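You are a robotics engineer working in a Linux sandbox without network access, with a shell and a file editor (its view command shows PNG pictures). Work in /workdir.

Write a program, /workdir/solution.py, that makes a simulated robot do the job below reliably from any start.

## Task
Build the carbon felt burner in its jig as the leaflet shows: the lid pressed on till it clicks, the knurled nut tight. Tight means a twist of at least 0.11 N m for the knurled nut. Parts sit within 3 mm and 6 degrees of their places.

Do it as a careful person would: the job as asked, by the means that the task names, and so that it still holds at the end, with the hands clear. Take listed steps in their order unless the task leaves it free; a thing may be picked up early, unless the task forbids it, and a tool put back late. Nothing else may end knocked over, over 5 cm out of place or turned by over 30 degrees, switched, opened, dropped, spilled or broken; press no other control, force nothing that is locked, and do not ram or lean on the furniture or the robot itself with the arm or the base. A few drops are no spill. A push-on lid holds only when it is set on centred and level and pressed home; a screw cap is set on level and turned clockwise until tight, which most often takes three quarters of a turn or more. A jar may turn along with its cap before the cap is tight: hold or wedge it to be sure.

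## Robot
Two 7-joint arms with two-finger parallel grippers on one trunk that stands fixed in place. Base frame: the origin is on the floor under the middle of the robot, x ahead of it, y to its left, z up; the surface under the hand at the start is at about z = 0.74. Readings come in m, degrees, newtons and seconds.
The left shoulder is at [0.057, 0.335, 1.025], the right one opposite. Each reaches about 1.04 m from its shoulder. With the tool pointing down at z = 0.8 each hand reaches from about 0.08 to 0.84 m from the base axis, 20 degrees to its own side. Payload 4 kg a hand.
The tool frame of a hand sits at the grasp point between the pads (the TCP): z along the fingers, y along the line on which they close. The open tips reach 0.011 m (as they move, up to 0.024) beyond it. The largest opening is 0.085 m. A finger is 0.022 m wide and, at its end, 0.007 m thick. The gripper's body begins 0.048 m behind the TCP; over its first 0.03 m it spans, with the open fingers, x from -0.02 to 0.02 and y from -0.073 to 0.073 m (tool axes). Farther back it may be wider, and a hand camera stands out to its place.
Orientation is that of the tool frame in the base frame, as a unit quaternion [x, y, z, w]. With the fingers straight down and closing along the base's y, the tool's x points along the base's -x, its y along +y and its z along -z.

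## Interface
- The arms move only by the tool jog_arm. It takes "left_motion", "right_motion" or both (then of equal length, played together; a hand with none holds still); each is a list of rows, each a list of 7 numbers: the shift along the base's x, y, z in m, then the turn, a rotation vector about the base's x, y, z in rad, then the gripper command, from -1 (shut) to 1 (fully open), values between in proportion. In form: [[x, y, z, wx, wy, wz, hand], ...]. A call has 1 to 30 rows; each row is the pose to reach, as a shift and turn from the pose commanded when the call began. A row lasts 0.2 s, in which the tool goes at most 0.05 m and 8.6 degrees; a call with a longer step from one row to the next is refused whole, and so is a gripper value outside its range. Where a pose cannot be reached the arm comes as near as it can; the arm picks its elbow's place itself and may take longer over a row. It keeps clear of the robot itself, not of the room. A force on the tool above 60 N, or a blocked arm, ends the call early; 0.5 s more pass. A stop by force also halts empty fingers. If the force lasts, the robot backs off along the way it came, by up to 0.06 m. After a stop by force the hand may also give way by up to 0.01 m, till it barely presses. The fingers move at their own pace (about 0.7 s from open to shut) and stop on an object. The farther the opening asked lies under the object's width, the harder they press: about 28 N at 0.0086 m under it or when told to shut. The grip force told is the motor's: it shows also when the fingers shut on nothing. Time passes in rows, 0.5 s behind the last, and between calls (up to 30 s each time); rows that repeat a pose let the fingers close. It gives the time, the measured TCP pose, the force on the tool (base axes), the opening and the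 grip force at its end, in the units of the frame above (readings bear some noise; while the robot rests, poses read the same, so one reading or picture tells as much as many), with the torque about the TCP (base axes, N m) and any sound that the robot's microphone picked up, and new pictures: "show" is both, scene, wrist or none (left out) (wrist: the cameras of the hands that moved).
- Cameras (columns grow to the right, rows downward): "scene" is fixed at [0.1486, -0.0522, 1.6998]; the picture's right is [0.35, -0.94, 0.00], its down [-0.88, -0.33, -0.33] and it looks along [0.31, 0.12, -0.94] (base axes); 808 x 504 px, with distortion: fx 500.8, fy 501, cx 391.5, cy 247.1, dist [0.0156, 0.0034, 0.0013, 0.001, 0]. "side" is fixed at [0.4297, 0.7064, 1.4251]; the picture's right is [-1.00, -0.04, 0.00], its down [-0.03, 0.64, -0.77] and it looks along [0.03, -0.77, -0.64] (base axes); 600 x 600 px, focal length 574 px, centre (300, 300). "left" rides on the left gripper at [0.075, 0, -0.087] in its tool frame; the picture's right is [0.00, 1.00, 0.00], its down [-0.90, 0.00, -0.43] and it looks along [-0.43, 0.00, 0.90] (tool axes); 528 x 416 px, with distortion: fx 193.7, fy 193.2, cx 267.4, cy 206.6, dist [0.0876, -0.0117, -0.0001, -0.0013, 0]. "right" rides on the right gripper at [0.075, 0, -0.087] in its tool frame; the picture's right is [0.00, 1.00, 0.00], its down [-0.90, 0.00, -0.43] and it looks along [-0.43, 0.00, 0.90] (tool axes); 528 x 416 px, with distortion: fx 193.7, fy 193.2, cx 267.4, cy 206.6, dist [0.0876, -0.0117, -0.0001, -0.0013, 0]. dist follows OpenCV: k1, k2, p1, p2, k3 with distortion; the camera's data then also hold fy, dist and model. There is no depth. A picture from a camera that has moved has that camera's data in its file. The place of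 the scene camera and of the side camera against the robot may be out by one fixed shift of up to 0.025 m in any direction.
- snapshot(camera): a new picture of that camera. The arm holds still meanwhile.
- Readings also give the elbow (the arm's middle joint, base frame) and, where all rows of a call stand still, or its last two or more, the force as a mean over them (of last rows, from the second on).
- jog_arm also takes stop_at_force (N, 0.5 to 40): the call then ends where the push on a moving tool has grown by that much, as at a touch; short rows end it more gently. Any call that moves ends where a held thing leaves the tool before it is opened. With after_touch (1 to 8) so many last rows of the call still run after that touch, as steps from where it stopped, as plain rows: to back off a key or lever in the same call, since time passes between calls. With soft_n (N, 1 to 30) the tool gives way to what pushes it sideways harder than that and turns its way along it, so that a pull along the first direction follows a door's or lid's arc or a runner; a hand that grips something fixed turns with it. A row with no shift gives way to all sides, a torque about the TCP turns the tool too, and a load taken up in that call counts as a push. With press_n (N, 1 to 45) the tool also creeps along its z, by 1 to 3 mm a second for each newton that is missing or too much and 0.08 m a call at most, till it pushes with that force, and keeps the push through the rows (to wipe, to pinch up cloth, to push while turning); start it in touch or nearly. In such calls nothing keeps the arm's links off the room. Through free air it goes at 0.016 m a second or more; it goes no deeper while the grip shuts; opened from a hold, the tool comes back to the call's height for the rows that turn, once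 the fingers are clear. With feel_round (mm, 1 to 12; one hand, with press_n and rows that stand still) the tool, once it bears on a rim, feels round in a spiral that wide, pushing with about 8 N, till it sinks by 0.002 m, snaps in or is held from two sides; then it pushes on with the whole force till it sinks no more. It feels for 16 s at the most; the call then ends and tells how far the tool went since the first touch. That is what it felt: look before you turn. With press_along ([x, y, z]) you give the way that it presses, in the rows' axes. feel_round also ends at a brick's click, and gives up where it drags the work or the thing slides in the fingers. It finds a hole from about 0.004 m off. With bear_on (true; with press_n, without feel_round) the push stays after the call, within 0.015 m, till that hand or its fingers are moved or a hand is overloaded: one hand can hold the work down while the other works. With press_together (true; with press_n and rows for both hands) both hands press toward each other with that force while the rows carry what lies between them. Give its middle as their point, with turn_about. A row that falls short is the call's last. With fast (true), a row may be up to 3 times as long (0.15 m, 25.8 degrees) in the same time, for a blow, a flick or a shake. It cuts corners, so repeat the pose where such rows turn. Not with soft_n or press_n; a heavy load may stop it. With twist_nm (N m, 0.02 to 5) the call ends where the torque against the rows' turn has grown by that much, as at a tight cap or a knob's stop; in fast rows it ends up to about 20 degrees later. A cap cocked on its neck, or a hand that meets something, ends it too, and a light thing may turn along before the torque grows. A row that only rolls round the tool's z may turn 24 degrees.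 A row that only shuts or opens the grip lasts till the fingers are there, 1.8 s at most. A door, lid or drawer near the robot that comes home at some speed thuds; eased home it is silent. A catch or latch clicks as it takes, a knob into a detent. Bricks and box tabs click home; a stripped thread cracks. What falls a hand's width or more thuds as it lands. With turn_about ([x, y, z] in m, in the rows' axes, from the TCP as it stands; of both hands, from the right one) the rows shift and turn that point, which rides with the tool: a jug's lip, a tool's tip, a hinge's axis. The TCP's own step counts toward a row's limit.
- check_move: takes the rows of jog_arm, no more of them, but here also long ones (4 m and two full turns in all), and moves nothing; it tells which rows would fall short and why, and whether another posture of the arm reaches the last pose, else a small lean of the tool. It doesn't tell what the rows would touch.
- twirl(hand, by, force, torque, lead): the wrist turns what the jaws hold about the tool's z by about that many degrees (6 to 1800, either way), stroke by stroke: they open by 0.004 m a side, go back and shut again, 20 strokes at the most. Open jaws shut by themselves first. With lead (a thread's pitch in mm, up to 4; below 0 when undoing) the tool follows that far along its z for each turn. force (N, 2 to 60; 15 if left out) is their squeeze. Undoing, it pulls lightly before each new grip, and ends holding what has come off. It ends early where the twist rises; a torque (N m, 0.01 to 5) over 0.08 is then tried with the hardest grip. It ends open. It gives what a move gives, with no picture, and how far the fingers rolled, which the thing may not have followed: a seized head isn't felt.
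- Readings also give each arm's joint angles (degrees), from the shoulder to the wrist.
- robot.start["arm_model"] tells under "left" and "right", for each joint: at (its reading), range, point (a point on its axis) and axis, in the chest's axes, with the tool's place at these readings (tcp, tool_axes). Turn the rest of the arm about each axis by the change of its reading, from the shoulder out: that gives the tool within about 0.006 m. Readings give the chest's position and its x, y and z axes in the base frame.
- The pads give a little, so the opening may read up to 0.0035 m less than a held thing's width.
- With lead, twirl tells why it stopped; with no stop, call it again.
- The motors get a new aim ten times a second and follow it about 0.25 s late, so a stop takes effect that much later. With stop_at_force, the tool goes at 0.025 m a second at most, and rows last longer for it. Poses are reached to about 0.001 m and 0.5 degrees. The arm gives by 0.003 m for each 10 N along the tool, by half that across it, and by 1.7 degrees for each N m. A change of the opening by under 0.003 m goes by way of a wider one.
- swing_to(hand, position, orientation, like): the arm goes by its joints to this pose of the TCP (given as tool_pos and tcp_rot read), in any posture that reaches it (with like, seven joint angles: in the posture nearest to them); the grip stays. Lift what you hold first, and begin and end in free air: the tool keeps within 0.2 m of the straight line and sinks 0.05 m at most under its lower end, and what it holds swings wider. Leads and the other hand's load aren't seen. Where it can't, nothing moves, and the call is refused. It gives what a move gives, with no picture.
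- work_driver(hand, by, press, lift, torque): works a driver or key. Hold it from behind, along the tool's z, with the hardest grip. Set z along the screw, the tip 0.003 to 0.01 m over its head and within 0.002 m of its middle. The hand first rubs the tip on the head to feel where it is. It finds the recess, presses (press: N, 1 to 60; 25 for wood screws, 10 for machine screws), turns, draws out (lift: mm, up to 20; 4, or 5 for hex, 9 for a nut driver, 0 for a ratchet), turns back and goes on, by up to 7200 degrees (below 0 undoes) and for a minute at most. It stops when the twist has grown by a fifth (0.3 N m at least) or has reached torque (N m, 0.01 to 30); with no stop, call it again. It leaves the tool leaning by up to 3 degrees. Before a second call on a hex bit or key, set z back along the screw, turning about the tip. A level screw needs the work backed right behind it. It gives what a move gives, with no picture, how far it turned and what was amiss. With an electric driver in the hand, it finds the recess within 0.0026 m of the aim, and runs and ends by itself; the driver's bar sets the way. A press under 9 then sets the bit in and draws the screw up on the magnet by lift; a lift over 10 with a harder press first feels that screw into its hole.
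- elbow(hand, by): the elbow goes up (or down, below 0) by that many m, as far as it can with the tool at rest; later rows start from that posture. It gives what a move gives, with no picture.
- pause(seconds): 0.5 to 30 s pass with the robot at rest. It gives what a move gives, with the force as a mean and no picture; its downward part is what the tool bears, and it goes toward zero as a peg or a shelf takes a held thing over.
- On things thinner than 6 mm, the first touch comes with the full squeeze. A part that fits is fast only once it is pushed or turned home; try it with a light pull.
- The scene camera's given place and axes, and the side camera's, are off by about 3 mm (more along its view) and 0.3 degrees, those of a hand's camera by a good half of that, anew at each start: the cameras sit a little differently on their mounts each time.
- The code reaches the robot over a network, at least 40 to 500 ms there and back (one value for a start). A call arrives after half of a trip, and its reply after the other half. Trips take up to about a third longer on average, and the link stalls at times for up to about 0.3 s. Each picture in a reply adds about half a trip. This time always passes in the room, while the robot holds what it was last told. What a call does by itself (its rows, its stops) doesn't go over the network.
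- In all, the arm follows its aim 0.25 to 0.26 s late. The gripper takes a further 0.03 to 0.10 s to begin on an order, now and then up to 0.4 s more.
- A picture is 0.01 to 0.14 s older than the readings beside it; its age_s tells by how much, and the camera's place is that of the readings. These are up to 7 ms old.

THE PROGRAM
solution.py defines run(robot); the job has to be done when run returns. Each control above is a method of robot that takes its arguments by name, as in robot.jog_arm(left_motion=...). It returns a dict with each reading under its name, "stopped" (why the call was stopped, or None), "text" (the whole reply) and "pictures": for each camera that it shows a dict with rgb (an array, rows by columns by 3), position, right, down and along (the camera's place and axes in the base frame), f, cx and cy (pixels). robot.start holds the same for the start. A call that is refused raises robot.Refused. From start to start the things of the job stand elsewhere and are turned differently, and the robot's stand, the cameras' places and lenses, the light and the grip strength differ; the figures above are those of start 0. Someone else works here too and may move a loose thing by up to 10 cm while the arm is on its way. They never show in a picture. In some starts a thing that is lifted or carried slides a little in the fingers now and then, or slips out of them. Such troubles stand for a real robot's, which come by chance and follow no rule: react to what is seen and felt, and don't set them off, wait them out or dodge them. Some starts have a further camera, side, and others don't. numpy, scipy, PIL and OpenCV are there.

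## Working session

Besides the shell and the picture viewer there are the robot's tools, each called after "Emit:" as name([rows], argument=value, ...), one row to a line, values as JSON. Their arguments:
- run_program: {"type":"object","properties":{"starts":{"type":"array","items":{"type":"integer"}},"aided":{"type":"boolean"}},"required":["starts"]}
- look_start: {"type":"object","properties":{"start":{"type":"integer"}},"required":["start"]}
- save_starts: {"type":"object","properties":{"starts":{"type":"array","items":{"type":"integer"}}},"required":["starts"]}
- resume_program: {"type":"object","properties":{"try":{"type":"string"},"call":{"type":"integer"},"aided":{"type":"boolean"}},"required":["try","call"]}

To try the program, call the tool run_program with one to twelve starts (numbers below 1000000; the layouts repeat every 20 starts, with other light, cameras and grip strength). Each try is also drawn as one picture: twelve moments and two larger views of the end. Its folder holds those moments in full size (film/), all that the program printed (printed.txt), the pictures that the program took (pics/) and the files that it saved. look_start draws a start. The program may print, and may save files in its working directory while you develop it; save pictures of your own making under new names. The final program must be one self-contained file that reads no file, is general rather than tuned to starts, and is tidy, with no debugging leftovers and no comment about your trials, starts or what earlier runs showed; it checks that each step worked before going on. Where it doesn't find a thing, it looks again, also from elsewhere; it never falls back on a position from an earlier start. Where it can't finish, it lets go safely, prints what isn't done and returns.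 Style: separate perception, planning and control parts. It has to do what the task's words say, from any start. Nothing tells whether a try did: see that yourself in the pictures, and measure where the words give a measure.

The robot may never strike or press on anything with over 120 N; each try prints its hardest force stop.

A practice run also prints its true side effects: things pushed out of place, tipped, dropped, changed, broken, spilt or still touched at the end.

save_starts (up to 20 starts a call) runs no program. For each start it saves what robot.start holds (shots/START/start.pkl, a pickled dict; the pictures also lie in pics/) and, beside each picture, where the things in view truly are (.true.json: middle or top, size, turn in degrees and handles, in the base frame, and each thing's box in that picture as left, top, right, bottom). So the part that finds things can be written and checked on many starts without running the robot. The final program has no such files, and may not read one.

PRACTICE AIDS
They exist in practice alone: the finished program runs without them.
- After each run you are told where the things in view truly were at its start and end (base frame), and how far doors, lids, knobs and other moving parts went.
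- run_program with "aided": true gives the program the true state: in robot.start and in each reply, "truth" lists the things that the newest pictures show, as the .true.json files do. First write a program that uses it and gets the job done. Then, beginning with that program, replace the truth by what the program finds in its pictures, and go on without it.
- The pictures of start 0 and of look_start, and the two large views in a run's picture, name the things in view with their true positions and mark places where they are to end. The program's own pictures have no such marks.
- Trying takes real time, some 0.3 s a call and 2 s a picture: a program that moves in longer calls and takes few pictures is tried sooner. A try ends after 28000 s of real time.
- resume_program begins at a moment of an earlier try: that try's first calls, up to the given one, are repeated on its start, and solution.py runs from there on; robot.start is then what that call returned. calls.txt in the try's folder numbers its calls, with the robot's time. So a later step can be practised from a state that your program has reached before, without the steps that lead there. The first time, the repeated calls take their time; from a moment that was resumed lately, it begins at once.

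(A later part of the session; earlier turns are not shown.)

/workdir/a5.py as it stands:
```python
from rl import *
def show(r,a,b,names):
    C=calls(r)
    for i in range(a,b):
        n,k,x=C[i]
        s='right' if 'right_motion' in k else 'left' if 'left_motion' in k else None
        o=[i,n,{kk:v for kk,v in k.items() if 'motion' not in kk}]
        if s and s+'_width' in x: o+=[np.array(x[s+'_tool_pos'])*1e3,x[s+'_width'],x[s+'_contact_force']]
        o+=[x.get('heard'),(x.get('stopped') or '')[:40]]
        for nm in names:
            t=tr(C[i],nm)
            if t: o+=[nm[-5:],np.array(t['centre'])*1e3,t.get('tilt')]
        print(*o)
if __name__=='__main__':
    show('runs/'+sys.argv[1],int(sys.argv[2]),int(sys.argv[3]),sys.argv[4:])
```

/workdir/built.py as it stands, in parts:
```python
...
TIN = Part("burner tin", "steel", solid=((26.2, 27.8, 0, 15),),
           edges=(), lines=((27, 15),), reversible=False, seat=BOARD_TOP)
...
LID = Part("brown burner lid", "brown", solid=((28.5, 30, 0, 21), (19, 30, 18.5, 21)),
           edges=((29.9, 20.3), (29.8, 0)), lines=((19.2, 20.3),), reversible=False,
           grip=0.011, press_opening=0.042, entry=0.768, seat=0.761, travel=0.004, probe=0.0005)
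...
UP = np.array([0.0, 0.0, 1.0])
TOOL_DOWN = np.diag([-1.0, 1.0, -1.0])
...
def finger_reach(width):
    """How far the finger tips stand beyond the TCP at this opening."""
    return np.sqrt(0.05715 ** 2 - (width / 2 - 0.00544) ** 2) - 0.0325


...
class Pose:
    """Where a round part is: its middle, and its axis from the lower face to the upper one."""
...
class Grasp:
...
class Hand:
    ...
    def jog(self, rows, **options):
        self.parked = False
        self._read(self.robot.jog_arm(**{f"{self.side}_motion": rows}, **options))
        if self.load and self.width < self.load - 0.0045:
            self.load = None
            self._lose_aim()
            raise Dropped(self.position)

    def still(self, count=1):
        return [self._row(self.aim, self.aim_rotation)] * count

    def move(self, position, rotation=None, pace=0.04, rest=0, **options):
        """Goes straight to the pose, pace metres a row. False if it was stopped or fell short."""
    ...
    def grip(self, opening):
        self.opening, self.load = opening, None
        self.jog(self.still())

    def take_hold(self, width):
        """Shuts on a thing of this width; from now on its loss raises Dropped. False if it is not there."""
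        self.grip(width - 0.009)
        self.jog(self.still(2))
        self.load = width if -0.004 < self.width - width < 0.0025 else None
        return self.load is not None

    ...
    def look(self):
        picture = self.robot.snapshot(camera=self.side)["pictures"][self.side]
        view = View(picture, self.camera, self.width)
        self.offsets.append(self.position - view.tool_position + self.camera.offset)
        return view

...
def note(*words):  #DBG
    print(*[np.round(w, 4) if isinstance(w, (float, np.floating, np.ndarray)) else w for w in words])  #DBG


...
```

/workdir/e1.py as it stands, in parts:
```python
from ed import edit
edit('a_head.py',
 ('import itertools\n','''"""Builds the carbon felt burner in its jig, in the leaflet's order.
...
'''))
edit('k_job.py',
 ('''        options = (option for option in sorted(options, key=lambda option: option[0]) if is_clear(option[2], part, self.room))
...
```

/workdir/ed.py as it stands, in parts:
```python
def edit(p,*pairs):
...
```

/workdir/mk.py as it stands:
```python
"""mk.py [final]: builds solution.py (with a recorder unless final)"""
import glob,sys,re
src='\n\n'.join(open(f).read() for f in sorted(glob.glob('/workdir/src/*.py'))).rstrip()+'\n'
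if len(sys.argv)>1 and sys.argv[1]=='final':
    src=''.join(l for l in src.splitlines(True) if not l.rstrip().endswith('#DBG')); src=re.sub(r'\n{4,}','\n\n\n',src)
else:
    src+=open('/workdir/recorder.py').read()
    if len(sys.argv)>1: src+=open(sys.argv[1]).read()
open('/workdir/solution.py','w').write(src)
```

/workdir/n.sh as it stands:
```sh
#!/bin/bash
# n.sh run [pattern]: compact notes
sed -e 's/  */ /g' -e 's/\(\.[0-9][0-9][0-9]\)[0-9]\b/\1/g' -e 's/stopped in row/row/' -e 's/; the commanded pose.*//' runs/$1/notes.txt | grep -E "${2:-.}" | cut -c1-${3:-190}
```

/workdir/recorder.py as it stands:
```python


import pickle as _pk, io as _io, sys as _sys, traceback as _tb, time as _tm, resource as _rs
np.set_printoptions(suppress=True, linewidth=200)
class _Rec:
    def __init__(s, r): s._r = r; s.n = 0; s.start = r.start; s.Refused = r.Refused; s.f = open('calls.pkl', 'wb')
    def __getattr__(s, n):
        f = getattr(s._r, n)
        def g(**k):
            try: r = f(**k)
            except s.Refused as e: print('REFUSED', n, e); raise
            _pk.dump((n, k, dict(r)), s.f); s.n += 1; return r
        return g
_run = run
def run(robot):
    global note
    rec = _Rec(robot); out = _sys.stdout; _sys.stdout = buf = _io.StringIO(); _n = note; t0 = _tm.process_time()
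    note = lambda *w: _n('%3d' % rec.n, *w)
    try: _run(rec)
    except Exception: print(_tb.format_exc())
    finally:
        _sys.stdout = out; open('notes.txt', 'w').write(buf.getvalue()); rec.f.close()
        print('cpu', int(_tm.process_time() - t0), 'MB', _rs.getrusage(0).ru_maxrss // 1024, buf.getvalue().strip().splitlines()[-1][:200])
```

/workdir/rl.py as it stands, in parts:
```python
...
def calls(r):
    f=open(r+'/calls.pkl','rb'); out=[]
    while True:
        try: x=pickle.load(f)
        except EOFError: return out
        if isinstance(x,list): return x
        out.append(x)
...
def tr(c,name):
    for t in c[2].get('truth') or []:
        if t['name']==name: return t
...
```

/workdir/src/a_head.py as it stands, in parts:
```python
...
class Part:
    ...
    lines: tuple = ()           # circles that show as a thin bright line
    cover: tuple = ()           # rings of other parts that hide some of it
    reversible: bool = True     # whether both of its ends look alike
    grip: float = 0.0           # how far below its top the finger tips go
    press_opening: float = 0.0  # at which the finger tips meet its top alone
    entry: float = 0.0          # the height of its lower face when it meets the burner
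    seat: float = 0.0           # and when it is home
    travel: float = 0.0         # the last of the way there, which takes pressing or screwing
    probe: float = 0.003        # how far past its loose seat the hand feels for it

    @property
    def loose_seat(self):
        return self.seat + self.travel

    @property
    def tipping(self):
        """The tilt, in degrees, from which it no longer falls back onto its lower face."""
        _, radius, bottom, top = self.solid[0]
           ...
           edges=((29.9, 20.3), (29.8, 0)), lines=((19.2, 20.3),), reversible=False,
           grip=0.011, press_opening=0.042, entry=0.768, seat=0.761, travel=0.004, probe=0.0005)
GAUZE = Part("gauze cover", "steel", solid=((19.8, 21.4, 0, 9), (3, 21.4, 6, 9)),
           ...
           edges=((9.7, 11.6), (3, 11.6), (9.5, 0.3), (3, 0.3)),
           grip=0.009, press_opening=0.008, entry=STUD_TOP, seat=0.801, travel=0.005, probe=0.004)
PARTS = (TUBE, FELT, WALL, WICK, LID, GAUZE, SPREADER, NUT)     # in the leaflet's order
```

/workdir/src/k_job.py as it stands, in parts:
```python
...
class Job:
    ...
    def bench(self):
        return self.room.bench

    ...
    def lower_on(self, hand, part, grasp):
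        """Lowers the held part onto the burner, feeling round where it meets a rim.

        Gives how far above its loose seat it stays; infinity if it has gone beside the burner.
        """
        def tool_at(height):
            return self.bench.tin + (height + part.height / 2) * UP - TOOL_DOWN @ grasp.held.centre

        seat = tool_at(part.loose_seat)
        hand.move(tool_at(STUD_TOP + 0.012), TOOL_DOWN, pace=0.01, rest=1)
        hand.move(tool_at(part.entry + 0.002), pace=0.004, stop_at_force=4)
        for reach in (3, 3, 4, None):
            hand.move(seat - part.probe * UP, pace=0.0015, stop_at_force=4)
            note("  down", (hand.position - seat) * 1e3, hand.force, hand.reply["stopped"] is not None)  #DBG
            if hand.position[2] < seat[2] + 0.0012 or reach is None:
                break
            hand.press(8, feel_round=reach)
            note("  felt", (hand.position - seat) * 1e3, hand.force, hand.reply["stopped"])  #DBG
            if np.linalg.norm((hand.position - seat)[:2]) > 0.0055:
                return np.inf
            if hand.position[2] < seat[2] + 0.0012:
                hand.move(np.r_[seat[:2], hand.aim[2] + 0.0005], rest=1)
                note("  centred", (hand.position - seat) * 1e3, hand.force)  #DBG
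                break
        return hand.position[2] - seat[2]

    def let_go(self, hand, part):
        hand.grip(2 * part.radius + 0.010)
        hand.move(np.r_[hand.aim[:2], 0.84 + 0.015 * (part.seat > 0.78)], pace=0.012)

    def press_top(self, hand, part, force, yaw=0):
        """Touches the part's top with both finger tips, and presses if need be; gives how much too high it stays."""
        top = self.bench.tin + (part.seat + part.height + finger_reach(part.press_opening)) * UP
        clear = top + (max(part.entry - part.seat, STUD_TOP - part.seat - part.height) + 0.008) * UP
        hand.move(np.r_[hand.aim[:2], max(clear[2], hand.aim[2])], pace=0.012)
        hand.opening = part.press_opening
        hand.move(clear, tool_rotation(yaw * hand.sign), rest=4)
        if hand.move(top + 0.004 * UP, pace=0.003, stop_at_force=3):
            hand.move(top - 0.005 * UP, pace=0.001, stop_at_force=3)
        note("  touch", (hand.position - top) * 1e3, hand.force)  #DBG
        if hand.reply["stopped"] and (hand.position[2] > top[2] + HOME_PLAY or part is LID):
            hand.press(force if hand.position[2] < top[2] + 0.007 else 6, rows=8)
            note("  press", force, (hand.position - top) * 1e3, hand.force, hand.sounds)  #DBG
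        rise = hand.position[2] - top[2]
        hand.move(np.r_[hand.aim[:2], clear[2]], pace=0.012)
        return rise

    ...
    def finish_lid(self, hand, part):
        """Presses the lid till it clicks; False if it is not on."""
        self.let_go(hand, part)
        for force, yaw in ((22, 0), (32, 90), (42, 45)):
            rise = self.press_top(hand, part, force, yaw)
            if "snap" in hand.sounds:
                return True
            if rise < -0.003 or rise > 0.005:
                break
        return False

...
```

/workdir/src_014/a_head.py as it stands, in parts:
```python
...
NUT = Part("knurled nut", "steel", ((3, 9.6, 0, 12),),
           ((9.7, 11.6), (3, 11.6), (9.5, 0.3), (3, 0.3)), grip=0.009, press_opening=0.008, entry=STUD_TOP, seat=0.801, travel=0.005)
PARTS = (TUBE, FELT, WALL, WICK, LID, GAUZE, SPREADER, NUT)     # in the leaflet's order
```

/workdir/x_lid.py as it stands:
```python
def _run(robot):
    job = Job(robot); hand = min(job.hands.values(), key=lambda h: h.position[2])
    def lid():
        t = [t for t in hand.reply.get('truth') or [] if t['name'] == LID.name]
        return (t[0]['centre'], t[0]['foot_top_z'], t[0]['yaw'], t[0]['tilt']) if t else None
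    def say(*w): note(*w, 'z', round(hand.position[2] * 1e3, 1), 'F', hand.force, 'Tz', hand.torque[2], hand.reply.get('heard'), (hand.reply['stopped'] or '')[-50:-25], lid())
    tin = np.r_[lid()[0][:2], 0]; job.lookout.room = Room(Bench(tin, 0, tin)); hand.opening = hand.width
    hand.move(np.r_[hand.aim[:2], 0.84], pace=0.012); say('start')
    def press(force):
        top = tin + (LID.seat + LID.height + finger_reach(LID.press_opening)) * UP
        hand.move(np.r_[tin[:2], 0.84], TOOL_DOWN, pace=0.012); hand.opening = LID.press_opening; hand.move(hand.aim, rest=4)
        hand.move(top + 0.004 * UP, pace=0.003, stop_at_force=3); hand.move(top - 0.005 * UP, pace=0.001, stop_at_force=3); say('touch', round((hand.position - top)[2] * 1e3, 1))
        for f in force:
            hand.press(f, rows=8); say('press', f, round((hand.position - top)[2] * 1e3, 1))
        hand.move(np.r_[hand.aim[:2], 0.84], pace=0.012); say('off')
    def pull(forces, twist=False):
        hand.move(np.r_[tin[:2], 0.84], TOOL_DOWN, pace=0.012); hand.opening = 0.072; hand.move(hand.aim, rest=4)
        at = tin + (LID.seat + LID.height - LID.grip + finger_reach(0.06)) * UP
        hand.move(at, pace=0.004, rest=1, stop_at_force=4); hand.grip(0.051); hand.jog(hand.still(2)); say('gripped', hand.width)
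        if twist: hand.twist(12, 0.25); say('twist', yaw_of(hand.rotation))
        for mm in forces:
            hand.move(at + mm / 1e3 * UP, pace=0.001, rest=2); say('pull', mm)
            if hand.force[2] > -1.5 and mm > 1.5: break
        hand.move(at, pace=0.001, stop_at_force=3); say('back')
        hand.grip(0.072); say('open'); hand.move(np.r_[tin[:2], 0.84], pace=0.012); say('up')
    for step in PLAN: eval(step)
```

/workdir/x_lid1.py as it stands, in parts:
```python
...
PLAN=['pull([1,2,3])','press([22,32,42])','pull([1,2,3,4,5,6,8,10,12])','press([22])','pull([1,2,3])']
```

```bash
cd /workdir; python3 - <<'E'
from rl import *
C=calls('runs/016_start67')
for i in (236,237,238,239,243,244,245):
    print(i,{k:v for k,v in C[i][1].items() if 'motion' not in k},[l for l in C[i][2]['text'].splitlines() if not l.startswith(('left','chest','right_joint','right_elbow','right joints'))])
    print('    ',[(t['name'][-6:],t['centre'],t.get('foot_top_z'),t.get('tilt')) for t in C[i][2]['truth'] if any(k in t['name'] for k in ('lid','tin','wick'))])
print(C[237][1]['right_motion'][-1],len(C[237][1]['right_motion']),C[238][1])
E
OMP_NUM_THREADS=1 python3 - <<'E'
from rl import *
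# every dev run: snap call, force, lid height at the press and at the end
for r in sorted(glob.glob('runs/0[12]*')):
    if not os.path.exists(r+'/calls.pkl') or r[5:8] in('021','029','020'): continue
    C=calls(r); o=[]
    for i,c in enumerate(C):
        if 'snap' in str(c[2].get('heard')):
            s='right' if 'right_motion' in c[1] else 'left'; t=tr(c,LID.name)
            o.append((i,c[1].get('press_n'),c[2][s+'_contact_force'],t and t['foot_top_z'][0]))
    e=[tr(c,LID.name) for c in C if tr(c,LID.name)]
    if o and e: print(r[5:],o,'end',e[-1]['foot_top_z'][0])
E
```

```text
236 {'stop_at_force': 4} ['time: 357.5', 'right_tool_pos: [0.4243, -0.0505, 0.7992]', 'right_tcp_rot: [0.0, 1.0, 0.001, -0.003]', 'right_contact_force: [-0.4, -0.6, -0.3]', 'right_torque: [0.0, 0.01, 0.0]', 'right_width: 0.0601', 'right_grasp_force: 27.8']
     [('k ring', [0.424, -0.05, 0.767], [0.756, 0.778], 0), ('er lid', [0.425, -0.05, 0.78], [0.77, 0.791], 0), ('er tin', [0.425, -0.05, 0.78], [0.752, 0.808], 0)]
237 {'stop_at_force': 4} ['time: 359.4', 'right_tool_pos: [0.4248, -0.0498, 0.7911]', 'right_tcp_rot: [0.0, 1.0, 0.002, -0.002]', 'right_contact_force: [-0.6, -0.6, 3.2]', 'right_torque: [-0.02, 0.02, -0.02]', 'right_width: 0.0601', 'right_grasp_force: 28.1']
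     [('k ring', [0.425, -0.05, 0.767], [0.756, 0.778], 0), ('er lid', [0.426, -0.05, 0.773], [0.762, 0.783], 0), ('er tin', [0.425, -0.05, 0.78], [0.752, 0.808], 0)]
238 {} ['time: 360.4', 'right_tool_pos: [0.4249, -0.05, 0.7902]', 'right_tcp_rot: [0.0, 1.0, 0.002, -0.002]', 'right_contact_force: [0.0, 0.6, -0.4]', 'right_mean force: [-0.33, -0.11, 0.79]', 'right_torque: [-0.02, 0.01, -0.01]', 'right_width: 0.0699', 'right_grasp_force: 0.1', 'heard: snap']
     [('k ring', [0.425, -0.05, 0.767], [0.756, 0.778], 0), ('er lid', [0.426, -0.05, 0.773], [0.762, 0.783], 0), ('er tin', [0.425, -0.05, 0.78], [0.752, 0.808], 0)]
239 {} ['time: 362.1', 'right_tool_pos: [0.4244, -0.0503, 0.8395]', 'right_tcp_rot: [0.0, 1.0, 0.002, -0.002]', 'right_contact_force: [-0.2, -0.4, 0.4]', 'right_torque: [0.02, 0.0, 0.02]', 'right_width: 0.0699', 'right_grasp_force: 0.1']
     [('k ring', [0.425, -0.05, 0.767], [0.756, 0.778], 0), ('er lid', [0.426, -0.05, 0.773], [0.762, 0.783], 0), ('er tin', [0.425, -0.05, 0.78], [0.752, 0.808], 0)]
243 {'stop_at_force': 3} ['time: 369.5', 'right_tool_pos: [0.4253, -0.0497, 0.8054]', 'right_tcp_rot: [0.0, 1.0, 0.001, -0.002]', 'right_contact_force: [-0.2, -0.4, 1.0]', 'right_torque: [0.0, 0.01, 0.02]', 'right_width: 0.0419', 'right_grasp_force: 0.2', "stopped in row 7 (right hand): the force on the tool changed by as much as was asked; the commanded pose now lies on the row's line, as far along as the tool got"]
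     [('k ring', [0.424, -0.05, 0.767], [0.756, 0.778], 0), ('er lid', [0.426, -0.05, 0.773], [0.762, 0.783], 0), ('er tin', [0.425, -0.05, 0.78], [0.752, 0.808], 0)]
244 {'press_n': 22} ['time: 371.8', 'right_tool_pos: [0.4252, -0.0488, 0.8047]', 'right_tcp_rot: [0.001, 1.0, -0.001, 0.001]', 'right_contact_force: [-2.9, -3.3, 20.0]', 'right_mean force: [-3.22, -2.79, 19.39]', 'right_torque: [-0.2, 0.08, 0.01]', 'right_width: 0.0437', 'right_grasp_force: 4.7']
     [('k ring', [0.425, -0.05, 0.767], [0.756, 0.778], 0), ('er lid', [0.426, -0.05, 0.773], [0.762, 0.783], 0), ('er tin', [0.425, -0.05, 0.78], [0.752, 0.808], 0)]
245 {} ['time: 373.0', 'right_tool_pos: [0.4242, -0.049, 0.8148]', 'right_tcp_rot: [0.0, 1.0, 0.0, 0.0]', 'right_contact_force: [-0.4, 0.6, 1.4]', 'right_torque: [-0.03, -0.07, 0.01]', 'right_width: 0.0421', 'right_grasp_force: 0.2', 'stopped in row 3 (right hand): the held thing left the tool; the commanded pose is now the measured one']
     [('k ring', [0.425, -0.05, 0.767], [0.756, 0.778], 0), ('er lid', [0.426, -0.05, 0.773], [0.762, 0.783], 0), ('er tin', [0.425, -0.05, 0.78], [0.752, 0.808], 0)]
[0.0, 0.0, -0.008000000000000007, 0.0, 0.0, 0.0, 0.19999999999999973] 6 {'right_motion': [[0.0, 0.0, 0.0, 0.0, 0.0, 0.0, 0.6470588235294115]]}
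011_start18 [(253, 22, [-2.7, -2.8, 20.6], 0.761)] end 0.761
014_start0 [(363, 22, [-2.6, -3.6, 20.1], 0.761)] end 0.761
014_start1 [(366, 22, [-4.3, -0.4, 19.8], 0.761)] end 0.761
014_start10 [(274, 22, [-6.3, -4.1, 20.8], 0.761)] end 0.761
014_start9 [(366, 22, [-4.9, 4.7, 22.5], 0.761)] end 0.761
015_start0 [(294, 22, [-5.3, -3.5, 22.1], 0.761)] end 0.761
015_start10 [(280, 22, [-4.8, -2.6, 22.0], 0.761)] end 0.761
016_start61 [(325, 22, [-6.1, -3.7, 19.9], 0.761)] end 0.761
016_start67 [(238, None, [0.0, 0.6, -0.4], 0.762)] end 0.762
016_start68 [(279, 22, [-4.2, -3.8, 22.4], 0.761)] end 0.761
016_start69 [(334, 22, [-4.6, 5.0, 23.3], 0.761)] end 0.761
016_start72 [(298, 22, [-3.4, -3.4, 21.1], 0.761)] end 0.761
016_start74 [(244, 22, [-3.2, -5.0, 22.0], 0.761)] end 0.761
018_start62 [(320, 22, [-4.5, -4.2, 23.7], 0.761)] end 0.761
018_start63 [(244, 22, [-1.7, -4.6, 22.6], 0.761)] end 0.761
018_start64 [(322, 22, [-3.7, 3.5, 21.2], 0.761)] end 0.761
018_start65 [(280, 22, [-5.7, 1.7, 22.5], 0.761)] end 0.761
018_start66 [(242, 22, [-5.7, 3.2, 22.3], 0.761)] end 0.761
018_start71 [(246, 22, [-3.0, -1.8, 22.9], 0.761)] end 0.761
018_start73 [(288, 22, [-4.3, -2.8, 22.9], 0.761)] end 0.761
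018_start75 [(250, 22, [-2.8, -1.4, 21.1], 0.761)] end 0.761
018_start76 [(244, 22, [-3.8, -0.8, 20.9], 0.761)] end 0.761
018_start77 [(288, 22, [-3.8, 3.5, 21.3], 0.761)] end 0.761
022_start100 [(316, 22, [-4.2, -4.0, 21.2], 0.761)] end 0.761
022_start101 [(311, 22, [-4.2, -2.4, 22.6], 0.761)] end 0.761
022_start104 [(318, 22, [-3.5, 3.6, 21.7], 0.761)] end 0.761
022_start106 [(244, 22, [-4.2, 3.5, 22.5], 0.761)] end 0.761
022_start109 [(345, 22, [-0.9, 2.4, 20.6], 0.761)] end 0.761
022_start110 [(280, 22, [-5.8, -3.9, 23.1], 0.761)] end 0.761
022_start118 [(246, 22, [-3.2, -4.1, 22.1], 0.761)] end 0.761
022_start119 [(281, 22, [-2.6, -3.6, 21.4], 0.761)] end 0.761
024_start211 [(263, 22, [-2.1, 2.2, 21.0], 0.761)] end 0.761
024_start215 [(250, 22, [-2.2, -3.8, 21.4], 0.761)] end 0.761
```

```bash
cd /workdir; python3 a5.py 022_start118 236 248 'brown burner lid' | cut -c1-150; cp x_lid.py x_lid1.py; echo "PLAN=['press([3,4,5,6,7,8,9,10,12,14,16,19,22,32])','pull([],True)']" >> x_lid1.py; python3 mk.py x_lid1.py
```

```text
236 snapshot {'camera': 'right'} None  r lid [424.  50. 846.] 0
237 jog_arm {} [424.7  49.5 849.6] 0.0604 [-0.8, -0.3, -0.7] None  r lid [425.  49. 831.] 0
238 jog_arm {'stop_at_force': 4} [425.7  49.1 800.2] 0.0604 [0.4, 0.0, 0.0] None  r lid [426.  49. 781.] 0
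239 jog_arm {'stop_at_force': 4} [425.5  49.3 794.3] 0.0604 [-0.7, 0.9, 0.8] None  r lid [426.  49. 775.] 0
240 jog_arm {} [425.5  49.3 794.2] 0.0703 [0.6, 0.4, 0.1] None  r lid [425.  50. 773.] 0
241 jog_arm {} [425.7  49.6 841.1] 0.0703 [0.5, 0.6, 0.3] None  r lid [425.  50. 773.] 0
242 jog_arm {} [425.   49.4 840.6] 0.0703 [0.9, 0.3, 0.6] None  r lid [425.  50. 773.] 0
243 jog_arm {} [425.2  49.6 839.2] 0.0425 [0.0, -0.1, -0.5] None  r lid [425.  50. 773.] 0
244 jog_arm {'stop_at_force': 3} [425.5  49.6 808.6] 0.0425 [-0.2, -0.3, -0.8] None  r lid [425.  50. 773.] 0
245 jog_arm {'stop_at_force': 3} [425.6  49.8 805.4] 0.0425 [-0.5, -0.9, 0.3] None stopped in row 7 (right hand): the force r lid [425.  50. 773.] 0
246 jog_arm {'press_n': 22} [425.7  50.8 803.4] 0.0438 [-3.2, -4.1, 22.1] snap  r lid [425.  50. 771.] 0
247 jog_arm {} [424.8  50.7 811.9] 0.0423 [-0.5, 0.2, 0.6] None stopped in row 3 (right hand): the held  r lid [425.  50. 771.] 0
```

Emit:
resume_program(try="022_start118", call=242, aided=true)

```text
start 118: the program ran to its end; ended at 449 s after 30 calls; force stops 0; side effects: none; picture: runs/030_start118/film.png
truly, at the start (base frame, m): brass core tube middle [0.501, 0.006, 0.768], turned 18.0 degrees; carbon felt coil middle [0.467, 0.3, 0.752], turned 148.0 degrees; drilled inner wall middle [0.378, 0.177, 0.764], turned -86.0 degrees; white wick ring middle [0.292, 0.189, 0.763], turned -166.0 degrees; gauze cover middle [0.271, 0.068, 0.756], turned -145.0 degrees; brass flame spreader middle [0.393, -0.037, 0.757], turned -156.0 degrees; brown burner lid middle [0.453, -0.137, 0.762], turned 121.0 degrees; knurled nut middle [0.57, 0.13, 0.746], turned 177.0 degrees; burner tin middle [0.425, 0.05, 0.78], turned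 -90.0 degrees; felt burner project board middle [0.395, 0.05, 0.752], turned -90.0 degrees; felt burner leaflet middle [0.742, -0.014, 0.873], turned -90.0 degrees; red lead middle [0.534, 0.51, 0.743]; red plug middle [0.652, 0.48, 0.746], turned -90.0 degrees
truly, at the end (base frame, m): brass core tube middle [0.425, 0.05, 0.772], turned 41.0 degrees; carbon felt coil middle [0.425, 0.051, 0.768], turned 108.0 degrees; drilled inner wall middle [0.425, 0.052, 0.768], turned -78.0 degrees; white wick ring middle [0.292, 0.189, 0.763], turned -166.0 degrees; gauze cover middle [0.271, 0.068, 0.756], turned -145.0 degrees; brass flame spreader middle [0.393, -0.037, 0.757], turned -156.0 degrees; brown burner lid middle [0.425, 0.05, 0.771], turned 108.0 degrees; knurled nut middle [0.57, 0.13, 0.746], turned 177.0 degrees; burner tin middle [0.425, 0.05, 0.78], turned -91.0 degrees; felt burner project board middle [0.395, 0.05, 0.752], turned -90.0 degrees; felt burner leaflet middle [0.742, -0.014, 0.873], turned -90.0 degrees; red lead middle [0.534, 0.51, 0.743]; red plug middle [0.652, 0.48, 0.746], turned -90.0 degrees
cpu 0 MB 80  30 up z 839.9 F [-0.6  0.5 -0.6] Tz 0.01 None  ([0.425, 0.05, 0.771], [0.761, 0.782], 108.0, 0)
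```

```bash
cd /workdir; ./n.sh $(ls runs | tail -1) . 170
```

```text
 1 start z 839.8 F [ 0.1 -0.7 0.5] Tz -0.03 None ([0.425, 0.05, 0.773], [0.762, 0.783], 120.0, 0)
 5 touch 0.8 z 805.3 F [-0.2 -0.7 0.4] Tz -0.05 None es on the row's line, as ([0.425, 0.05, 0.773], [0.762, 0.783], 120.0, 0)
 6 press 3 0.7 z 805.2 F [0.6 0.8 2.7] Tz 0.04 None ([0.425, 0.05, 0.773], [0.762, 0.783], 120.0, 0)
 7 press 4 0.6 z 805.1 F [-0.9 -0.7 4.2] Tz -0.01 None ([0.425, 0.05, 0.773], [0.762, 0.783], 120.0, 0)
 8 press 5 0.6 z 805.1 F [0.5 0.4 6.2] Tz 0.0 None ([0.425, 0.05, 0.773], [0.762, 0.783], 120.0, 0)
 9 press 6 0.6 z 805.1 F [0.2 0.2 6. ] Tz 0.0 None ([0.425, 0.05, 0.773], [0.762, 0.783], 120.0, 0)
 10 press 7 0.5 z 805.0 F [0.6 0.1 7.1] Tz 0.0 None ([0.425, 0.05, 0.772], [0.762, 0.783], 120.0, 0)
 11 press 8 0.5 z 805.0 F [ 1. -1. 6.9] Tz 0.01 None ([0.425, 0.05, 0.772], [0.762, 0.783], 120.0, 0)
 12 press 9 0.3 z 804.8 F [-0.5 -0.4 8.9] Tz 0.0 None ([0.425, 0.05, 0.772], [0.762, 0.783], 120.0, 0)
 13 press 10 0.2 z 804.7 F [-0.1 -1.6 11.6] Tz 0.02 None ([0.425, 0.05, 0.772], [0.762, 0.783], 120.0, 0)
 14 press 12 0.0 z 804.5 F [-2.4 0.5 12.7] Tz 0.03 None ([0.425, 0.051, 0.772], [0.762, 0.783], 120.0, 0)
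 15 press 14 -0.7 z 803.8 F [-1.2 -1.5 13.5] Tz 0.03 snap ([0.425, 0.05, 0.771], [0.761, 0.782], 120.0, 0)
 16 press 16 -0.7 z 803.8 F [-1.3 -0.5 14.2] Tz 0.02 None ([0.425, 0.051, 0.771], [0.761, 0.782], 120.0, 0)
 17 press 19 -0.9 z 803.6 F [-2.3 -0.4 19.2] Tz -0.02 None ([0.425, 0.051, 0.771], [0.761, 0.782], 120.0, 0)
 18 press 22 -1.0 z 803.5 F [-1.9 -2.2 23.6] Tz 0.0 None ([0.425, 0.051, 0.771], [0.761, 0.782], 120.0, 0)
 19 press 32 -1.4 z 803.1 F [-3.1 -4.3 32.5] Tz -0.04 None ([0.425, 0.051, 0.771], [0.761, 0.782], 120.0, 0)
 21 off z 840.2 F [-0.7 0.6 -0.2] Tz 0.01 None ([0.425, 0.05, 0.771], [0.761, 0.782], 120.0, 0)
 26 gripped 0.059 z 790.6 F [-0.5 0.2 0.2] Tz -0.01 None ([0.425, 0.05, 0.772], [0.761, 0.782], 120.0, 0)
 27 twist -11.592 z 790.6 F [-1.4 2.1 2. ] Tz 0.09 None ([0.425, 0.05, 0.771], [0.761, 0.782], 108.0, 0)
 28 back z 790.6 F [-2.1 1. 2.6] Tz 0.14 None ([0.425, 0.05, 0.771], [0.761, 0.782], 108.0, 0)
 29 open z 789.5 F [1. 0.2 0.2] Tz 0.01 None ([0.425, 0.05, 0.771], [0.761, 0.782], 108.0, 0)
 30 up z 839.9 F [-0.6 0.5 -0.6] Tz 0.01 None ([0.425, 0.05, 0.771], [0.761, 0.782], 108.0, 0)
```

```bash
cd /workdir; python3 - <<'E'
s=open('x_lid.py').read()
s=s.replace("    for step in PLAN: eval(step)\n",'''    def falls(heights):
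        at = tin + (0.762 + LID.height - LID.grip + finger_reach(0.06)) * UP
        hand.move(np.r_[tin[:2], 0.84], TOOL_DOWN, pace=0.012); hand.opening = 0.070; hand.move(hand.aim, rest=4)
        for mm in heights:
            hand.move(at, pace=0.004, rest=1); hand.grip(0.051); hand.jog(hand.still(2))
            if mm > 0: hand.move(at + mm / 1e3 * UP, pace=0.0015, rest=1)
            else: hand.move(at + 0.003 * UP, pace=0.0015); hand.move(at + mm / 1e3 * UP, pace=0.0015, stop_at_force=4)
            say('held', mm); hand.grip(0.070); say('  open', mm)
            if 'snap' in hand.sounds: break
        hand.move(np.r_[tin[:2], 0.84], pace=0.012); say('up')
    def lift():
        hand.move(np.r_[tin[:2], 0.84], TOOL_DOWN, pace=0.012); hand.opening = 0.072; hand.move(hand.aim, rest=4)
        at = tin + (LID.seat + LID.height - LID.grip + finger_reach(0.06)) * UP
        hand.move(at, pace=0.004, rest=1, stop_at_force=4); hand.grip(0.051); hand.jog(hand.still(2))
        hand.move(at + 0.005 * UP, pace=0.001, rest=2); hand.look(); say('lifted')
        note([(t['name'], t['foot_top_z']) for t in hand.reply['truth'] if 'tin' in t['name'] or 'tube' in t['name']])
        hand.move(at, pace=0.001, stop_at_force=3); hand.grip(0.072); hand.move(np.r_[tin[:2], 0.84], pace=0.012); say('up')
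    for step in PLAN: eval(step)
''')
open('x_lid.py','w').write(s)
E
cp x_lid.py x_lid1.py; echo "PLAN=['falls([1]*5+[2]*5+[3]*5+[4]*5+[5]*4+[6]*3+[-0.5]*5+[-1]*6+[-1.5]*6)','press([22,32,42])','lift()']" >> x_lid1.py; python3 mk.py x_lid1.py
```

```text
(no output)
```

Emit:
resume_program(try="022_start118", call=242, aided=true)

```text
start 118: the program ran to its end; ended at 593 s after 170 calls; force stops 0; side effects: none; picture: runs/031_start118/film.png
truly, at the start (base frame, m): brass core tube middle [0.501, 0.006, 0.768], turned 18.0 degrees; carbon felt coil middle [0.467, 0.3, 0.752], turned 148.0 degrees; drilled inner wall middle [0.378, 0.177, 0.764], turned -86.0 degrees; white wick ring middle [0.292, 0.189, 0.763], turned -166.0 degrees; gauze cover middle [0.271, 0.068, 0.756], turned -145.0 degrees; brass flame spreader middle [0.393, -0.037, 0.757], turned -156.0 degrees; brown burner lid middle [0.453, -0.137, 0.762], turned 121.0 degrees; knurled nut middle [0.57, 0.13, 0.746], turned 177.0 degrees; burner tin middle [0.425, 0.05, 0.78], turned -90.0 degrees; felt burner project board middle [0.395, 0.05, 0.752], turned -90.0 degrees; felt burner leaflet middle [0.742, -0.014, 0.873], turned -90.0 degrees; red lead middle [0.534, 0.51, 0.743]; red plug middle [0.652, 0.48, 0.746], turned -90.0 degrees
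truly, at the end (base frame, m): brass core tube middle [0.426, 0.049, 0.772], turned 42.0 degrees; carbon felt coil middle [0.426, 0.05, 0.768], turned 108.0 degrees; drilled inner wall middle [0.426, 0.05, 0.768], turned -77.0 degrees; white wick ring middle [0.292, 0.189, 0.763], turned -166.0 degrees; gauze cover middle [0.271, 0.068, 0.756], turned -145.0 degrees; brass flame spreader middle [0.393, -0.037, 0.757], turned -156.0 degrees; brown burner lid middle [0.425, 0.05, 0.773], turned 119.0 degrees; knurled nut middle [0.57, 0.13, 0.746], turned 177.0 degrees; burner tin middle [0.425, 0.05, 0.78], turned -90.0 degrees; felt burner project board middle [0.395, 0.05, 0.752], turned -90.0 degrees; felt burner leaflet middle [0.742, -0.014, 0.873], turned -90.0 degrees; red lead middle [0.534, 0.51, 0.743]; red plug middle [0.652, 0.48, 0.746], turned -90.0 degrees
cpu 0 MB 85 170 up z 840.9 F [0.1 0.6 0.2] Tz 0.03 None  ([0.425, 0.05, 0.773], [0.762, 0.783], 119.0, 0)
```

```bash
cd /workdir; ./n.sh $(ls runs | tail -1) . 170 | sed -e 's/Tz [-0-9.]*//' -e 's/es on the row.s line, as/STOP/' | awk '/held/{h=$0; next} {if(h) print substr(h,1,60) " => " $0; else print; h=""}' | sed -e 's/open [-0-9.]* z [0-9.]* F \[[^]]*\]//' | cut -c1-150
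```

```text
 1 start z 839.8 F [ 0.1 -0.7 0.5]  None ([0.425, 0.05, 0.773], [0.762, 0.783], 120.0, 0)
 7 held 1 z 791.5 F [-0.2 -0.3 -0.6]  None ([0.425, 0.05, 0. =>  8   None ([0.425, 0.049, 0.773], [0.762, 0.783], 120.0, 0)
 12 held 1 z 791.7 F [0.3 0. 0.5]  None ([0.425, 0.05, 0.773 =>  13   None ([0.425, 0.05, 0.773], [0.762, 0.783], 119.0, 0)
 17 held 1 z 791.8 F [0.4 0. 1. ]  None ([0.425, 0.05, 0.773 =>  18   None ([0.425, 0.05, 0.773], [0.762, 0.783], 119.0, 0)
 22 held 1 z 791.8 F [1.1 0. 0.2]  None ([0.425, 0.05, 0.774 =>  23   None ([0.425, 0.05, 0.773], [0.762, 0.783], 119.0, 0)
 27 held 1 z 792.1 F [-0.5 -0.4 1.1]  None ([0.424, 0.05, 0. =>  28   None ([0.424, 0.05, 0.773], [0.762, 0.783], 119.0, 0)
 32 held 2 z 793.2 F [ 0.2 -0.6 0.3]  None ([0.424, 0.05, 0. =>  33   None ([0.424, 0.05, 0.773], [0.762, 0.783], 119.0, 0)
 37 held 2 z 793.1 F [0.3 0.2 0.2]  None ([0.424, 0.049, 0.7 =>  38   None ([0.424, 0.049, 0.773], [0.762, 0.783], 119.0, 0)
 42 held 2 z 792.7 F [-0.6 0.5 -0.2]  None ([0.425, 0.05, 0. =>  43   None ([0.425, 0.05, 0.773], [0.762, 0.783], 119.0, 0)
 47 held 2 z 792.6 F [-0.5 -0.7 0.2]  None ([0.425, 0.05, 0. =>  48   None ([0.425, 0.05, 0.773], [0.762, 0.783], 119.0, 0)
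 52 held 2 z 793.1 F [ 0.3 -0.9 -0.2]  None ([0.425, 0.05, 0 =>  53   None ([0.425, 0.05, 0.773], [0.762, 0.783], 119.0, 0)
 57 held 3 z 794.5 F [0.1 0.6 0.6]  None ([0.425, 0.05, 0.77 =>  58   None ([0.425, 0.05, 0.773], [0.762, 0.783], 119.0, 0)
 62 held 3 z 794.8 F [ 0. -0.8 0.4]  None ([0.425, 0.05, 0.7 =>  63   None ([0.425, 0.05, 0.773], [0.762, 0.783], 119.0, 0)
 67 held 3 z 794.5 F [-0.5 -0.1 -0.5]  None ([0.425, 0.05, 0 =>  68   None ([0.425, 0.05, 0.773], [0.762, 0.783], 119.0, 0)
 72 held 3 z 794.4 F [ 0. -0.5 -0.5]  None ([0.425, 0.05, 0. =>  73   None ([0.424, 0.05, 0.773], [0.762, 0.783], 119.0, 0)
 77 held 3 z 794.3 F [-0.3 -0.1 0.8]  None ([0.425, 0.05, 0. =>  78   None ([0.425, 0.05, 0.773], [0.762, 0.783], 119.0, 0)
 82 held 4 z 794.6 F [-0.4 -0.1 0.3]  None ([0.425, 0.049, 0 =>  83   None ([0.425, 0.05, 0.773], [0.762, 0.783], 119.0, 0)
 87 held 4 z 794.9 F [-0.9 0. -0.3]  None ([0.425, 0.049, 0. =>  88   None ([0.425, 0.049, 0.773], [0.762, 0.783], 119.0, 0)
 92 held 4 z 794.5 F [-0.3 -0.4 0.4]  None ([0.425, 0.05, 0. =>  93   None ([0.425, 0.05, 0.773], [0.762, 0.783], 119.0, 0)
 97 held 4 z 794.8 F [-0.7 0.7 -1.1]  None ([0.425, 0.05, 0. =>  98   None ([0.425, 0.05, 0.773], [0.762, 0.783], 119.0, 0)
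102 held 4 z 794.8 F [-0.4 -0.2 0. ]  None ([0.425, 0.05, 0. => 103   None ([0.425, 0.05, 0.773], [0.762, 0.783], 119.0, 0)
107 held 5 z 796.4 F [-0.6 0.5 0.4]  None ([0.425, 0.05, 0.7 => 108   None ([0.425, 0.05, 0.773], [0.762, 0.783], 119.0, 0)
112 held 5 z 796.1 F [ 0.8 0.6 -0.1]  None ([0.425, 0.05, 0. => 113   None ([0.425, 0.05, 0.773], [0.762, 0.783], 119.0, 0)
117 held 5 z 796.4 F [-0.7 0.3 0.2]  None ([0.425, 0.049, 0. => 118   None ([0.425, 0.05, 0.773], [0.762, 0.783], 119.0, 0)
122 held 5 z 796.0 F [ 0.1 -0.5 0.6]  None ([0.425, 0.05, 0. => 123   None ([0.425, 0.05, 0.773], [0.762, 0.783], 119.0, 0)
127 held 6 z 797.0 F [ 0.4 0.2 -0.2]  None ([0.425, 0.05, 0. => 128   None ([0.425, 0.05, 0.773], [0.762, 0.783], 119.0, 0)
132 held 6 z 797.5 F [-0.2 -0.3 -0.2]  None ([0.425, 0.049,  => 133   None ([0.425, 0.05, 0.773], [0.762, 0.783], 119.0, 0)
137 held 6 z 796.7 F [0.3 0.1 0.2]  None ([0.425, 0.05, 0.77 => 138   None ([0.425, 0.05, 0.773], [0.762, 0.783], 119.0, 0)
143 held -0.5 z 791.0 F [-0.4 -0.3 -0.1]  None ([0.425, 0.05 => 144   None ([0.425, 0.05, 0.773], [0.762, 0.783], 119.0, 0)
149 held -0.5 z 791.2 F [-0.1 0. 0.6]  None ([0.424, 0.05, 0 => 150   snap ([0.424, 0.05, 0.773], [0.762, 0.783], 119.0, 0)
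151 up z 840.2 F [-0.3 0.5 0.2]  None ([0.424, 0.05, 0.773], [0.762, 0.783], 119.0, 0)
155 touch 0.9 z 805.4 F [0.1 0.1 0.7]  None STOP ([0.424, 0.05, 0.773], [0.762, 0.783], 119.0, 0)
156 press 22 -0.1 z 804.4 F [-3.4 -3.7 23. ]  None ([0.425, 0.051, 0.773], [0.762, 0.783], 119.0, 0)
157 press 32 -0.2 z 804.3 F [-4.4 -4.7 33.3]  None ([0.425, 0.051, 0.772], [0.762, 0.783], 119.0, 0)
158 press 42 -0.4 z 804.1 F [-6.9 -6.2 41.8]  None ([0.425, 0.051, 0.772], [0.762, 0.783], 119.0, 0)
160 off z 840.1 F [-0.5 -1.1 -0.7]  None ([0.425, 0.051, 0.773], [0.762, 0.783], 119.0, 0)
167 lifted z 795.0 F [-0.5 0.3 -1.4]  None ([0.425, 0.05, 0.777], [0.767, 0.788], 119.0, 0)
167 [('brass core tube', [0.761, 0.792]), ('burner tin', [0.757, 0.813])]
170 up z 840.9 F [0.1 0.6 0.2]  None ([0.425, 0.05, 0.773], [0.762, 0.783], 119.0, 0)
```

```bash
cd /workdir; OMP_NUM_THREADS=1 python3 - <<'E'
from rl import *
for r in sorted(glob.glob('runs/018*')+glob.glob('runs/022*')+glob.glob('runs/024*')):
    C=calls(r)
    i=[i for i,c in enumerate(C) if 'snap' in str(c[2].get('heard'))][0]
    s='right' if 'right_motion' in C[i][1] else 'left'
    j=max(k for k in range(i) if C[k][2].get(s+'_width',0)>0.058 and C[k][2].get(s+'_width',0)<0.062)
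    t=tr(C[j],LID.name); t2=tr(C[j+1],LID.name); tin=tr(C[j],TIN.name)
    print(r[5:],'held: foot',t['foot_top_z'][0],'ctr',t['centre'][2],'tilt',t['tilt'],'hand z',C[j][2][s+'_tool_pos'][2],C[j+1][2][s+'_tool_pos'][2],'F',C[j][2][s+'_contact_force'],'grip',C[j][2][s+'_grasp_force'],'after',t2['foot_top_z'][0],'touchF',C[i-1][2][s+'_contact_force'][2])
E
```

```text
018_start62 held: foot 0.764 ctr 0.775 tilt 0 hand z 0.7938 0.7938 F [0.2, 1.0, 1.0] grip 32.0 after 0.762 touchF 1.0
018_start63 held: foot 0.766 ctr 0.776 tilt 0 hand z 0.7959 0.7959 F [-1.1, -0.2, 0.7] grip 36.2 after 0.762 touchF 1.0
018_start64 held: foot 0.763 ctr 0.774 tilt 0 hand z 0.7932 0.7931 F [0.3, 0.3, -1.3] grip 26.6 after 0.762 touchF -0.1
018_start65 held: foot 0.763 ctr 0.774 tilt 0 hand z 0.7923 0.7927 F [0.1, -0.8, -0.1] grip 17.4 after 0.762 touchF 0.4
018_start66 held: foot 0.765 ctr 0.776 tilt 0 hand z 0.7942 0.7941 F [0.9, 0.6, 0.8] grip 34.6 after 0.762 touchF 1.3
018_start71 held: foot 0.765 ctr 0.775 tilt 0 hand z 0.793 0.793 F [1.5, -1.3, -0.6] grip 23.1 after 0.762 touchF 0.6
018_start73 held: foot 0.764 ctr 0.775 tilt 0 hand z 0.7931 0.793 F [-0.6, 0.3, -0.5] grip 29.6 after 0.762 touchF 1.2
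018_start75 held: foot 0.766 ctr 0.776 tilt 0 hand z 0.7956 0.7944 F [0.0, -0.5, 1.9] grip 16.3 after 0.762 touchF -0.2
018_start76 held: foot 0.764 ctr 0.775 tilt 0 hand z 0.7934 0.7933 F [-0.3, -0.7, -0.4] grip 22.8 after 0.762 touchF 0.1
018_start77 held: foot 0.766 ctr 0.776 tilt 0 hand z 0.795 0.7934 F [-0.8, -0.3, 2.1] grip 35.4 after 0.762 touchF 1.0
022_start100 held: foot 0.764 ctr 0.774 tilt 0 hand z 0.7926 0.7924 F [-0.1, 0.6, 0.4] grip 22.3 after 0.762 touchF 1.2
022_start101 held: foot 0.765 ctr 0.776 tilt 1 hand z 0.7939 0.7927 F [-0.6, 0.1, 2.1] grip 21.2 after 0.762 touchF 0.6
022_start104 held: foot 0.764 ctr 0.774 tilt 0 hand z 0.7931 0.793 F [0.0, -0.3, -0.9] grip 43.5 after 0.762 touchF 0.0
022_start106 held: foot 0.766 ctr 0.776 tilt 0 hand z 0.7945 0.7945 F [0.5, 0.3, 1.0] grip 38.2 after 0.762 touchF 1.1
022_start109 held: foot 0.764 ctr 0.775 tilt 0 hand z 0.7922 0.7925 F [1.5, 0.6, -0.3] grip 28.8 after 0.762 touchF 0.4
022_start110 held: foot 0.766 ctr 0.776 tilt 0 hand z 0.7949 0.7934 F [-0.8, -0.5, 2.1] grip 31.6 after 0.762 touchF 0.9
022_start118 held: foot 0.765 ctr 0.775 tilt 0 hand z 0.7943 0.7942 F [-0.7, 0.9, 0.8] grip 25.3 after 0.762 touchF 0.3
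022_start119 held: foot 0.764 ctr 0.775 tilt 0 hand z 0.7931 0.7931 F [0.3, 0.3, 0.2] grip 41.8 after 0.762 touchF 0.5
024_start211 held: foot 0.766 ctr 0.777 tilt 0 hand z 0.7957 0.7957 F [-0.2, 0.0, -0.2] grip 21.9 after 0.762 touchF 0.2
024_start215 held: foot 0.764 ctr 0.775 tilt 0 hand z 0.7925 0.7932 F [0.0, 0.2, -1.3] grip 29.2 after 0.762 touchF 0.7
```

```bash
cd /workdir; cat > e2.py <<'E'
from ed import edit
edit('a_head.py',
 ('    probe: float = 0.003        # how far past its loose seat the hand feels for it\n',
  '    pace: float = 0.0015        # how far a row goes while the hand feels for its seat\n'),
 ('travel=0.004, probe=0.0005)','travel=0.002, pace=0.0006)'),
 ('travel=0.005, probe=0.004)','travel=0.005)'))
edit('k_job.py',
 ('hand.move(seat - part.probe * UP, pace=0.0015, stop_at_force=4)','hand.move(seat - 0.004 * UP, pace=part.pace, stop_at_force=4)'),
 ('''        """Presses the lid till it clicks; False if it is not on."""
        self.let_go(hand, part)
''','''        """Presses the lid till it clicks; False if it is not on."""
        self.let_go_of_lid(hand)
'''),
 ('''    def press_top(self''','''    def let_go_of_lid(self, hand):
        """Lets go just above its catch, which the jolt of opening fingers would set off short of home."""
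        if "snap" not in hand.sounds:
            hand.move(np.r_[hand.aim[:2], hand.position[2] + 0.003], pace=0.0015, rest=1)
        note("  release", hand.position, hand.force)  #DBG
        self.let_go(hand, LID)

    def press_top(self'''))
E
python3 e2.py; python3 - <<'E'
s=open('x_lid.py').read()
s=s.replace("    for step in PLAN: eval(step)\n",'''    def cycles(n):
        rng = np.random.default_rng(1)
        for k in range(n):
            dz = rng.uniform(-0.001, 0.001); err = np.r_[rng.normal(0, 0.0005, 2), 0]
            here = np.r_[lid()[0][:2], 0]
            at = here + (0.762 + LID.height - LID.grip + finger_reach(0.06) + dz) * UP
            hand.opening = 0.074; hand.move(np.r_[here[:2], 0.82], TOOL_DOWN, pace=0.012, rest=1)
            hand.move(at, pace=0.006, rest=1)
            hand.take_hold(0.06); hand.move(hand.aim + 0.012 * UP, pace=0.004)
            if 'snap' in hand.sounds: say('SNAP AT REGRIP'); break
            grasp = Grasp(at, TOOL_DOWN, 0.06, Pose(np.array([0, 0, finger_reach(0.06) - LID.grip + LID.height / 2]), -UP), 0)
            job.bench.tin = here + err
            rise = job.lower_on(hand, LID, grasp); a = lid()[1][0]; f = hand.force[2]
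            if "snap" not in hand.sounds: hand.move(np.r_[hand.aim[:2], hand.position[2] + 0.003], pace=0.0015, rest=1)
            b = lid()[1][0]
            job.let_go(hand, LID)
            note('CYCLE', k, np.round(err[:2] * 1e3, 1), 'rise %.1f' % (rise * 1e3), f, a, b, lid()[1][0], lid()[3], hand.sounds)
            if 'snap' in hand.sounds: break
    for step in PLAN: eval(step)
''')
open('x_lid.py','w').write(s)
E
cp x_lid.py x_lid1.py; echo "PLAN=['cycles(45)','press([22])']" >> x_lid1.py; python3 mk.py x_lid1.py
```

```text
(no output)
```

Emit:
resume_program(try="022_start118", call=242, aided=true)

```text
start 118: the program ran to its end; ended at 570 s after 99 calls; force stops 0; side effects: none; picture: runs/032_start118/film.png
truly, at the start (base frame, m): brass core tube middle [0.501, 0.006, 0.768], turned 18.0 degrees; carbon felt coil middle [0.467, 0.3, 0.752], turned 148.0 degrees; drilled inner wall middle [0.378, 0.177, 0.764], turned -86.0 degrees; white wick ring middle [0.292, 0.189, 0.763], turned -166.0 degrees; gauze cover middle [0.271, 0.068, 0.756], turned -145.0 degrees; brass flame spreader middle [0.393, -0.037, 0.757], turned -156.0 degrees; brown burner lid middle [0.453, -0.137, 0.762], turned 121.0 degrees; knurled nut middle [0.57, 0.13, 0.746], turned 177.0 degrees; burner tin middle [0.425, 0.05, 0.78], turned -90.0 degrees; felt burner project board middle [0.395, 0.05, 0.752], turned -90.0 degrees; felt burner leaflet middle [0.742, -0.014, 0.873], turned -90.0 degrees; red lead middle [0.534, 0.51, 0.743]; red plug middle [0.652, 0.48, 0.746], turned -90.0 degrees
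truly, at the end (base frame, m): brass core tube middle [0.426, 0.051, 0.772], turned 40.0 degrees; carbon felt coil middle [0.426, 0.052, 0.768], turned 109.0 degrees; drilled inner wall middle [0.426, 0.052, 0.768], turned -77.0 degrees; white wick ring middle [0.292, 0.189, 0.763], turned -166.0 degrees; gauze cover middle [0.271, 0.068, 0.756], turned -145.0 degrees; brass flame spreader middle [0.393, -0.037, 0.757], turned -156.0 degrees; brown burner lid middle [0.425, 0.051, 0.771], turned 119.0 degrees; knurled nut middle [0.57, 0.13, 0.746], turned 177.0 degrees; burner tin middle [0.425, 0.051, 0.78], turned -90.0 degrees; felt burner project board middle [0.395, 0.05, 0.752], turned -90.0 degrees; felt burner leaflet middle [0.742, -0.014, 0.873], turned -90.0 degrees; red lead middle [0.534, 0.51, 0.743]; red plug middle [0.652, 0.48, 0.746], turned -90.0 degrees
cpu 0 MB 81  99 off z 839.1 F [-0.3  0.2 -0.1] Tz 0.01 None  ([0.425, 0.051, 0.771], [0.761, 0.782], 119.0, 0)
```

```bash
cd /workdir; ./n.sh $(ls runs | tail -1) 'CYCLE|SNAP|felt|press|off|Error' 130
```

```text
 12 CYCLE 0 [0.4 0.2] rise -1.1 0.9 0.762 0.766 0.762 0 set()
 21 felt [-1.452 -1.023 -0.503] [-0.1 0.4 2. ] row 5 (right hand): it sank and bears again, or is held from two sides
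 25 CYCLE 1 [0.5 0.2] rise -0.5 0.1 0.762 0.765 0.762 0 set()
 36 CYCLE 2 [0.3 0.2] rise -0.3 0.9 0.762 0.764 0.762 0 set()
 47 CYCLE 3 [0. 0.3] rise -1.8 0.5 0.762 0.765 0.762 0 set()
 58 CYCLE 4 [-0.1 -0.2] rise -1.1 0.5 0.762 0.766 0.762 0 set()
 69 CYCLE 5 [ 0. -0.1] rise -0.7 0.8 0.762 0.765 0.762 0 set()
 80 CYCLE 6 [-0.1 0. ] rise -1.8 1.2 0.762 0.765 0.762 0 set()
 89 felt [-0.347 0.096 -3.303] [-0.1 0.3 0.8] row 5 (right hand): it sank and bears again, or is held from two sides
 92 CYCLE 7 [0.6 0.5] rise -3.3 0.3 0.761 0.761 0.761 0 {'snap'}
 97 press 22 -1.1 z 803.4 F [-3.7 -4.6 23.1] Tz -0.03 None ([0.425, 0.051, 0.771], [0.761, 0.782], 119.0, 0)
 99 off z 839.1 F [-0.3 0.2 -0.1] Tz 0.01 None ([0.425, 0.051, 0.771], [0.761, 0.782], 119.0, 0)
```

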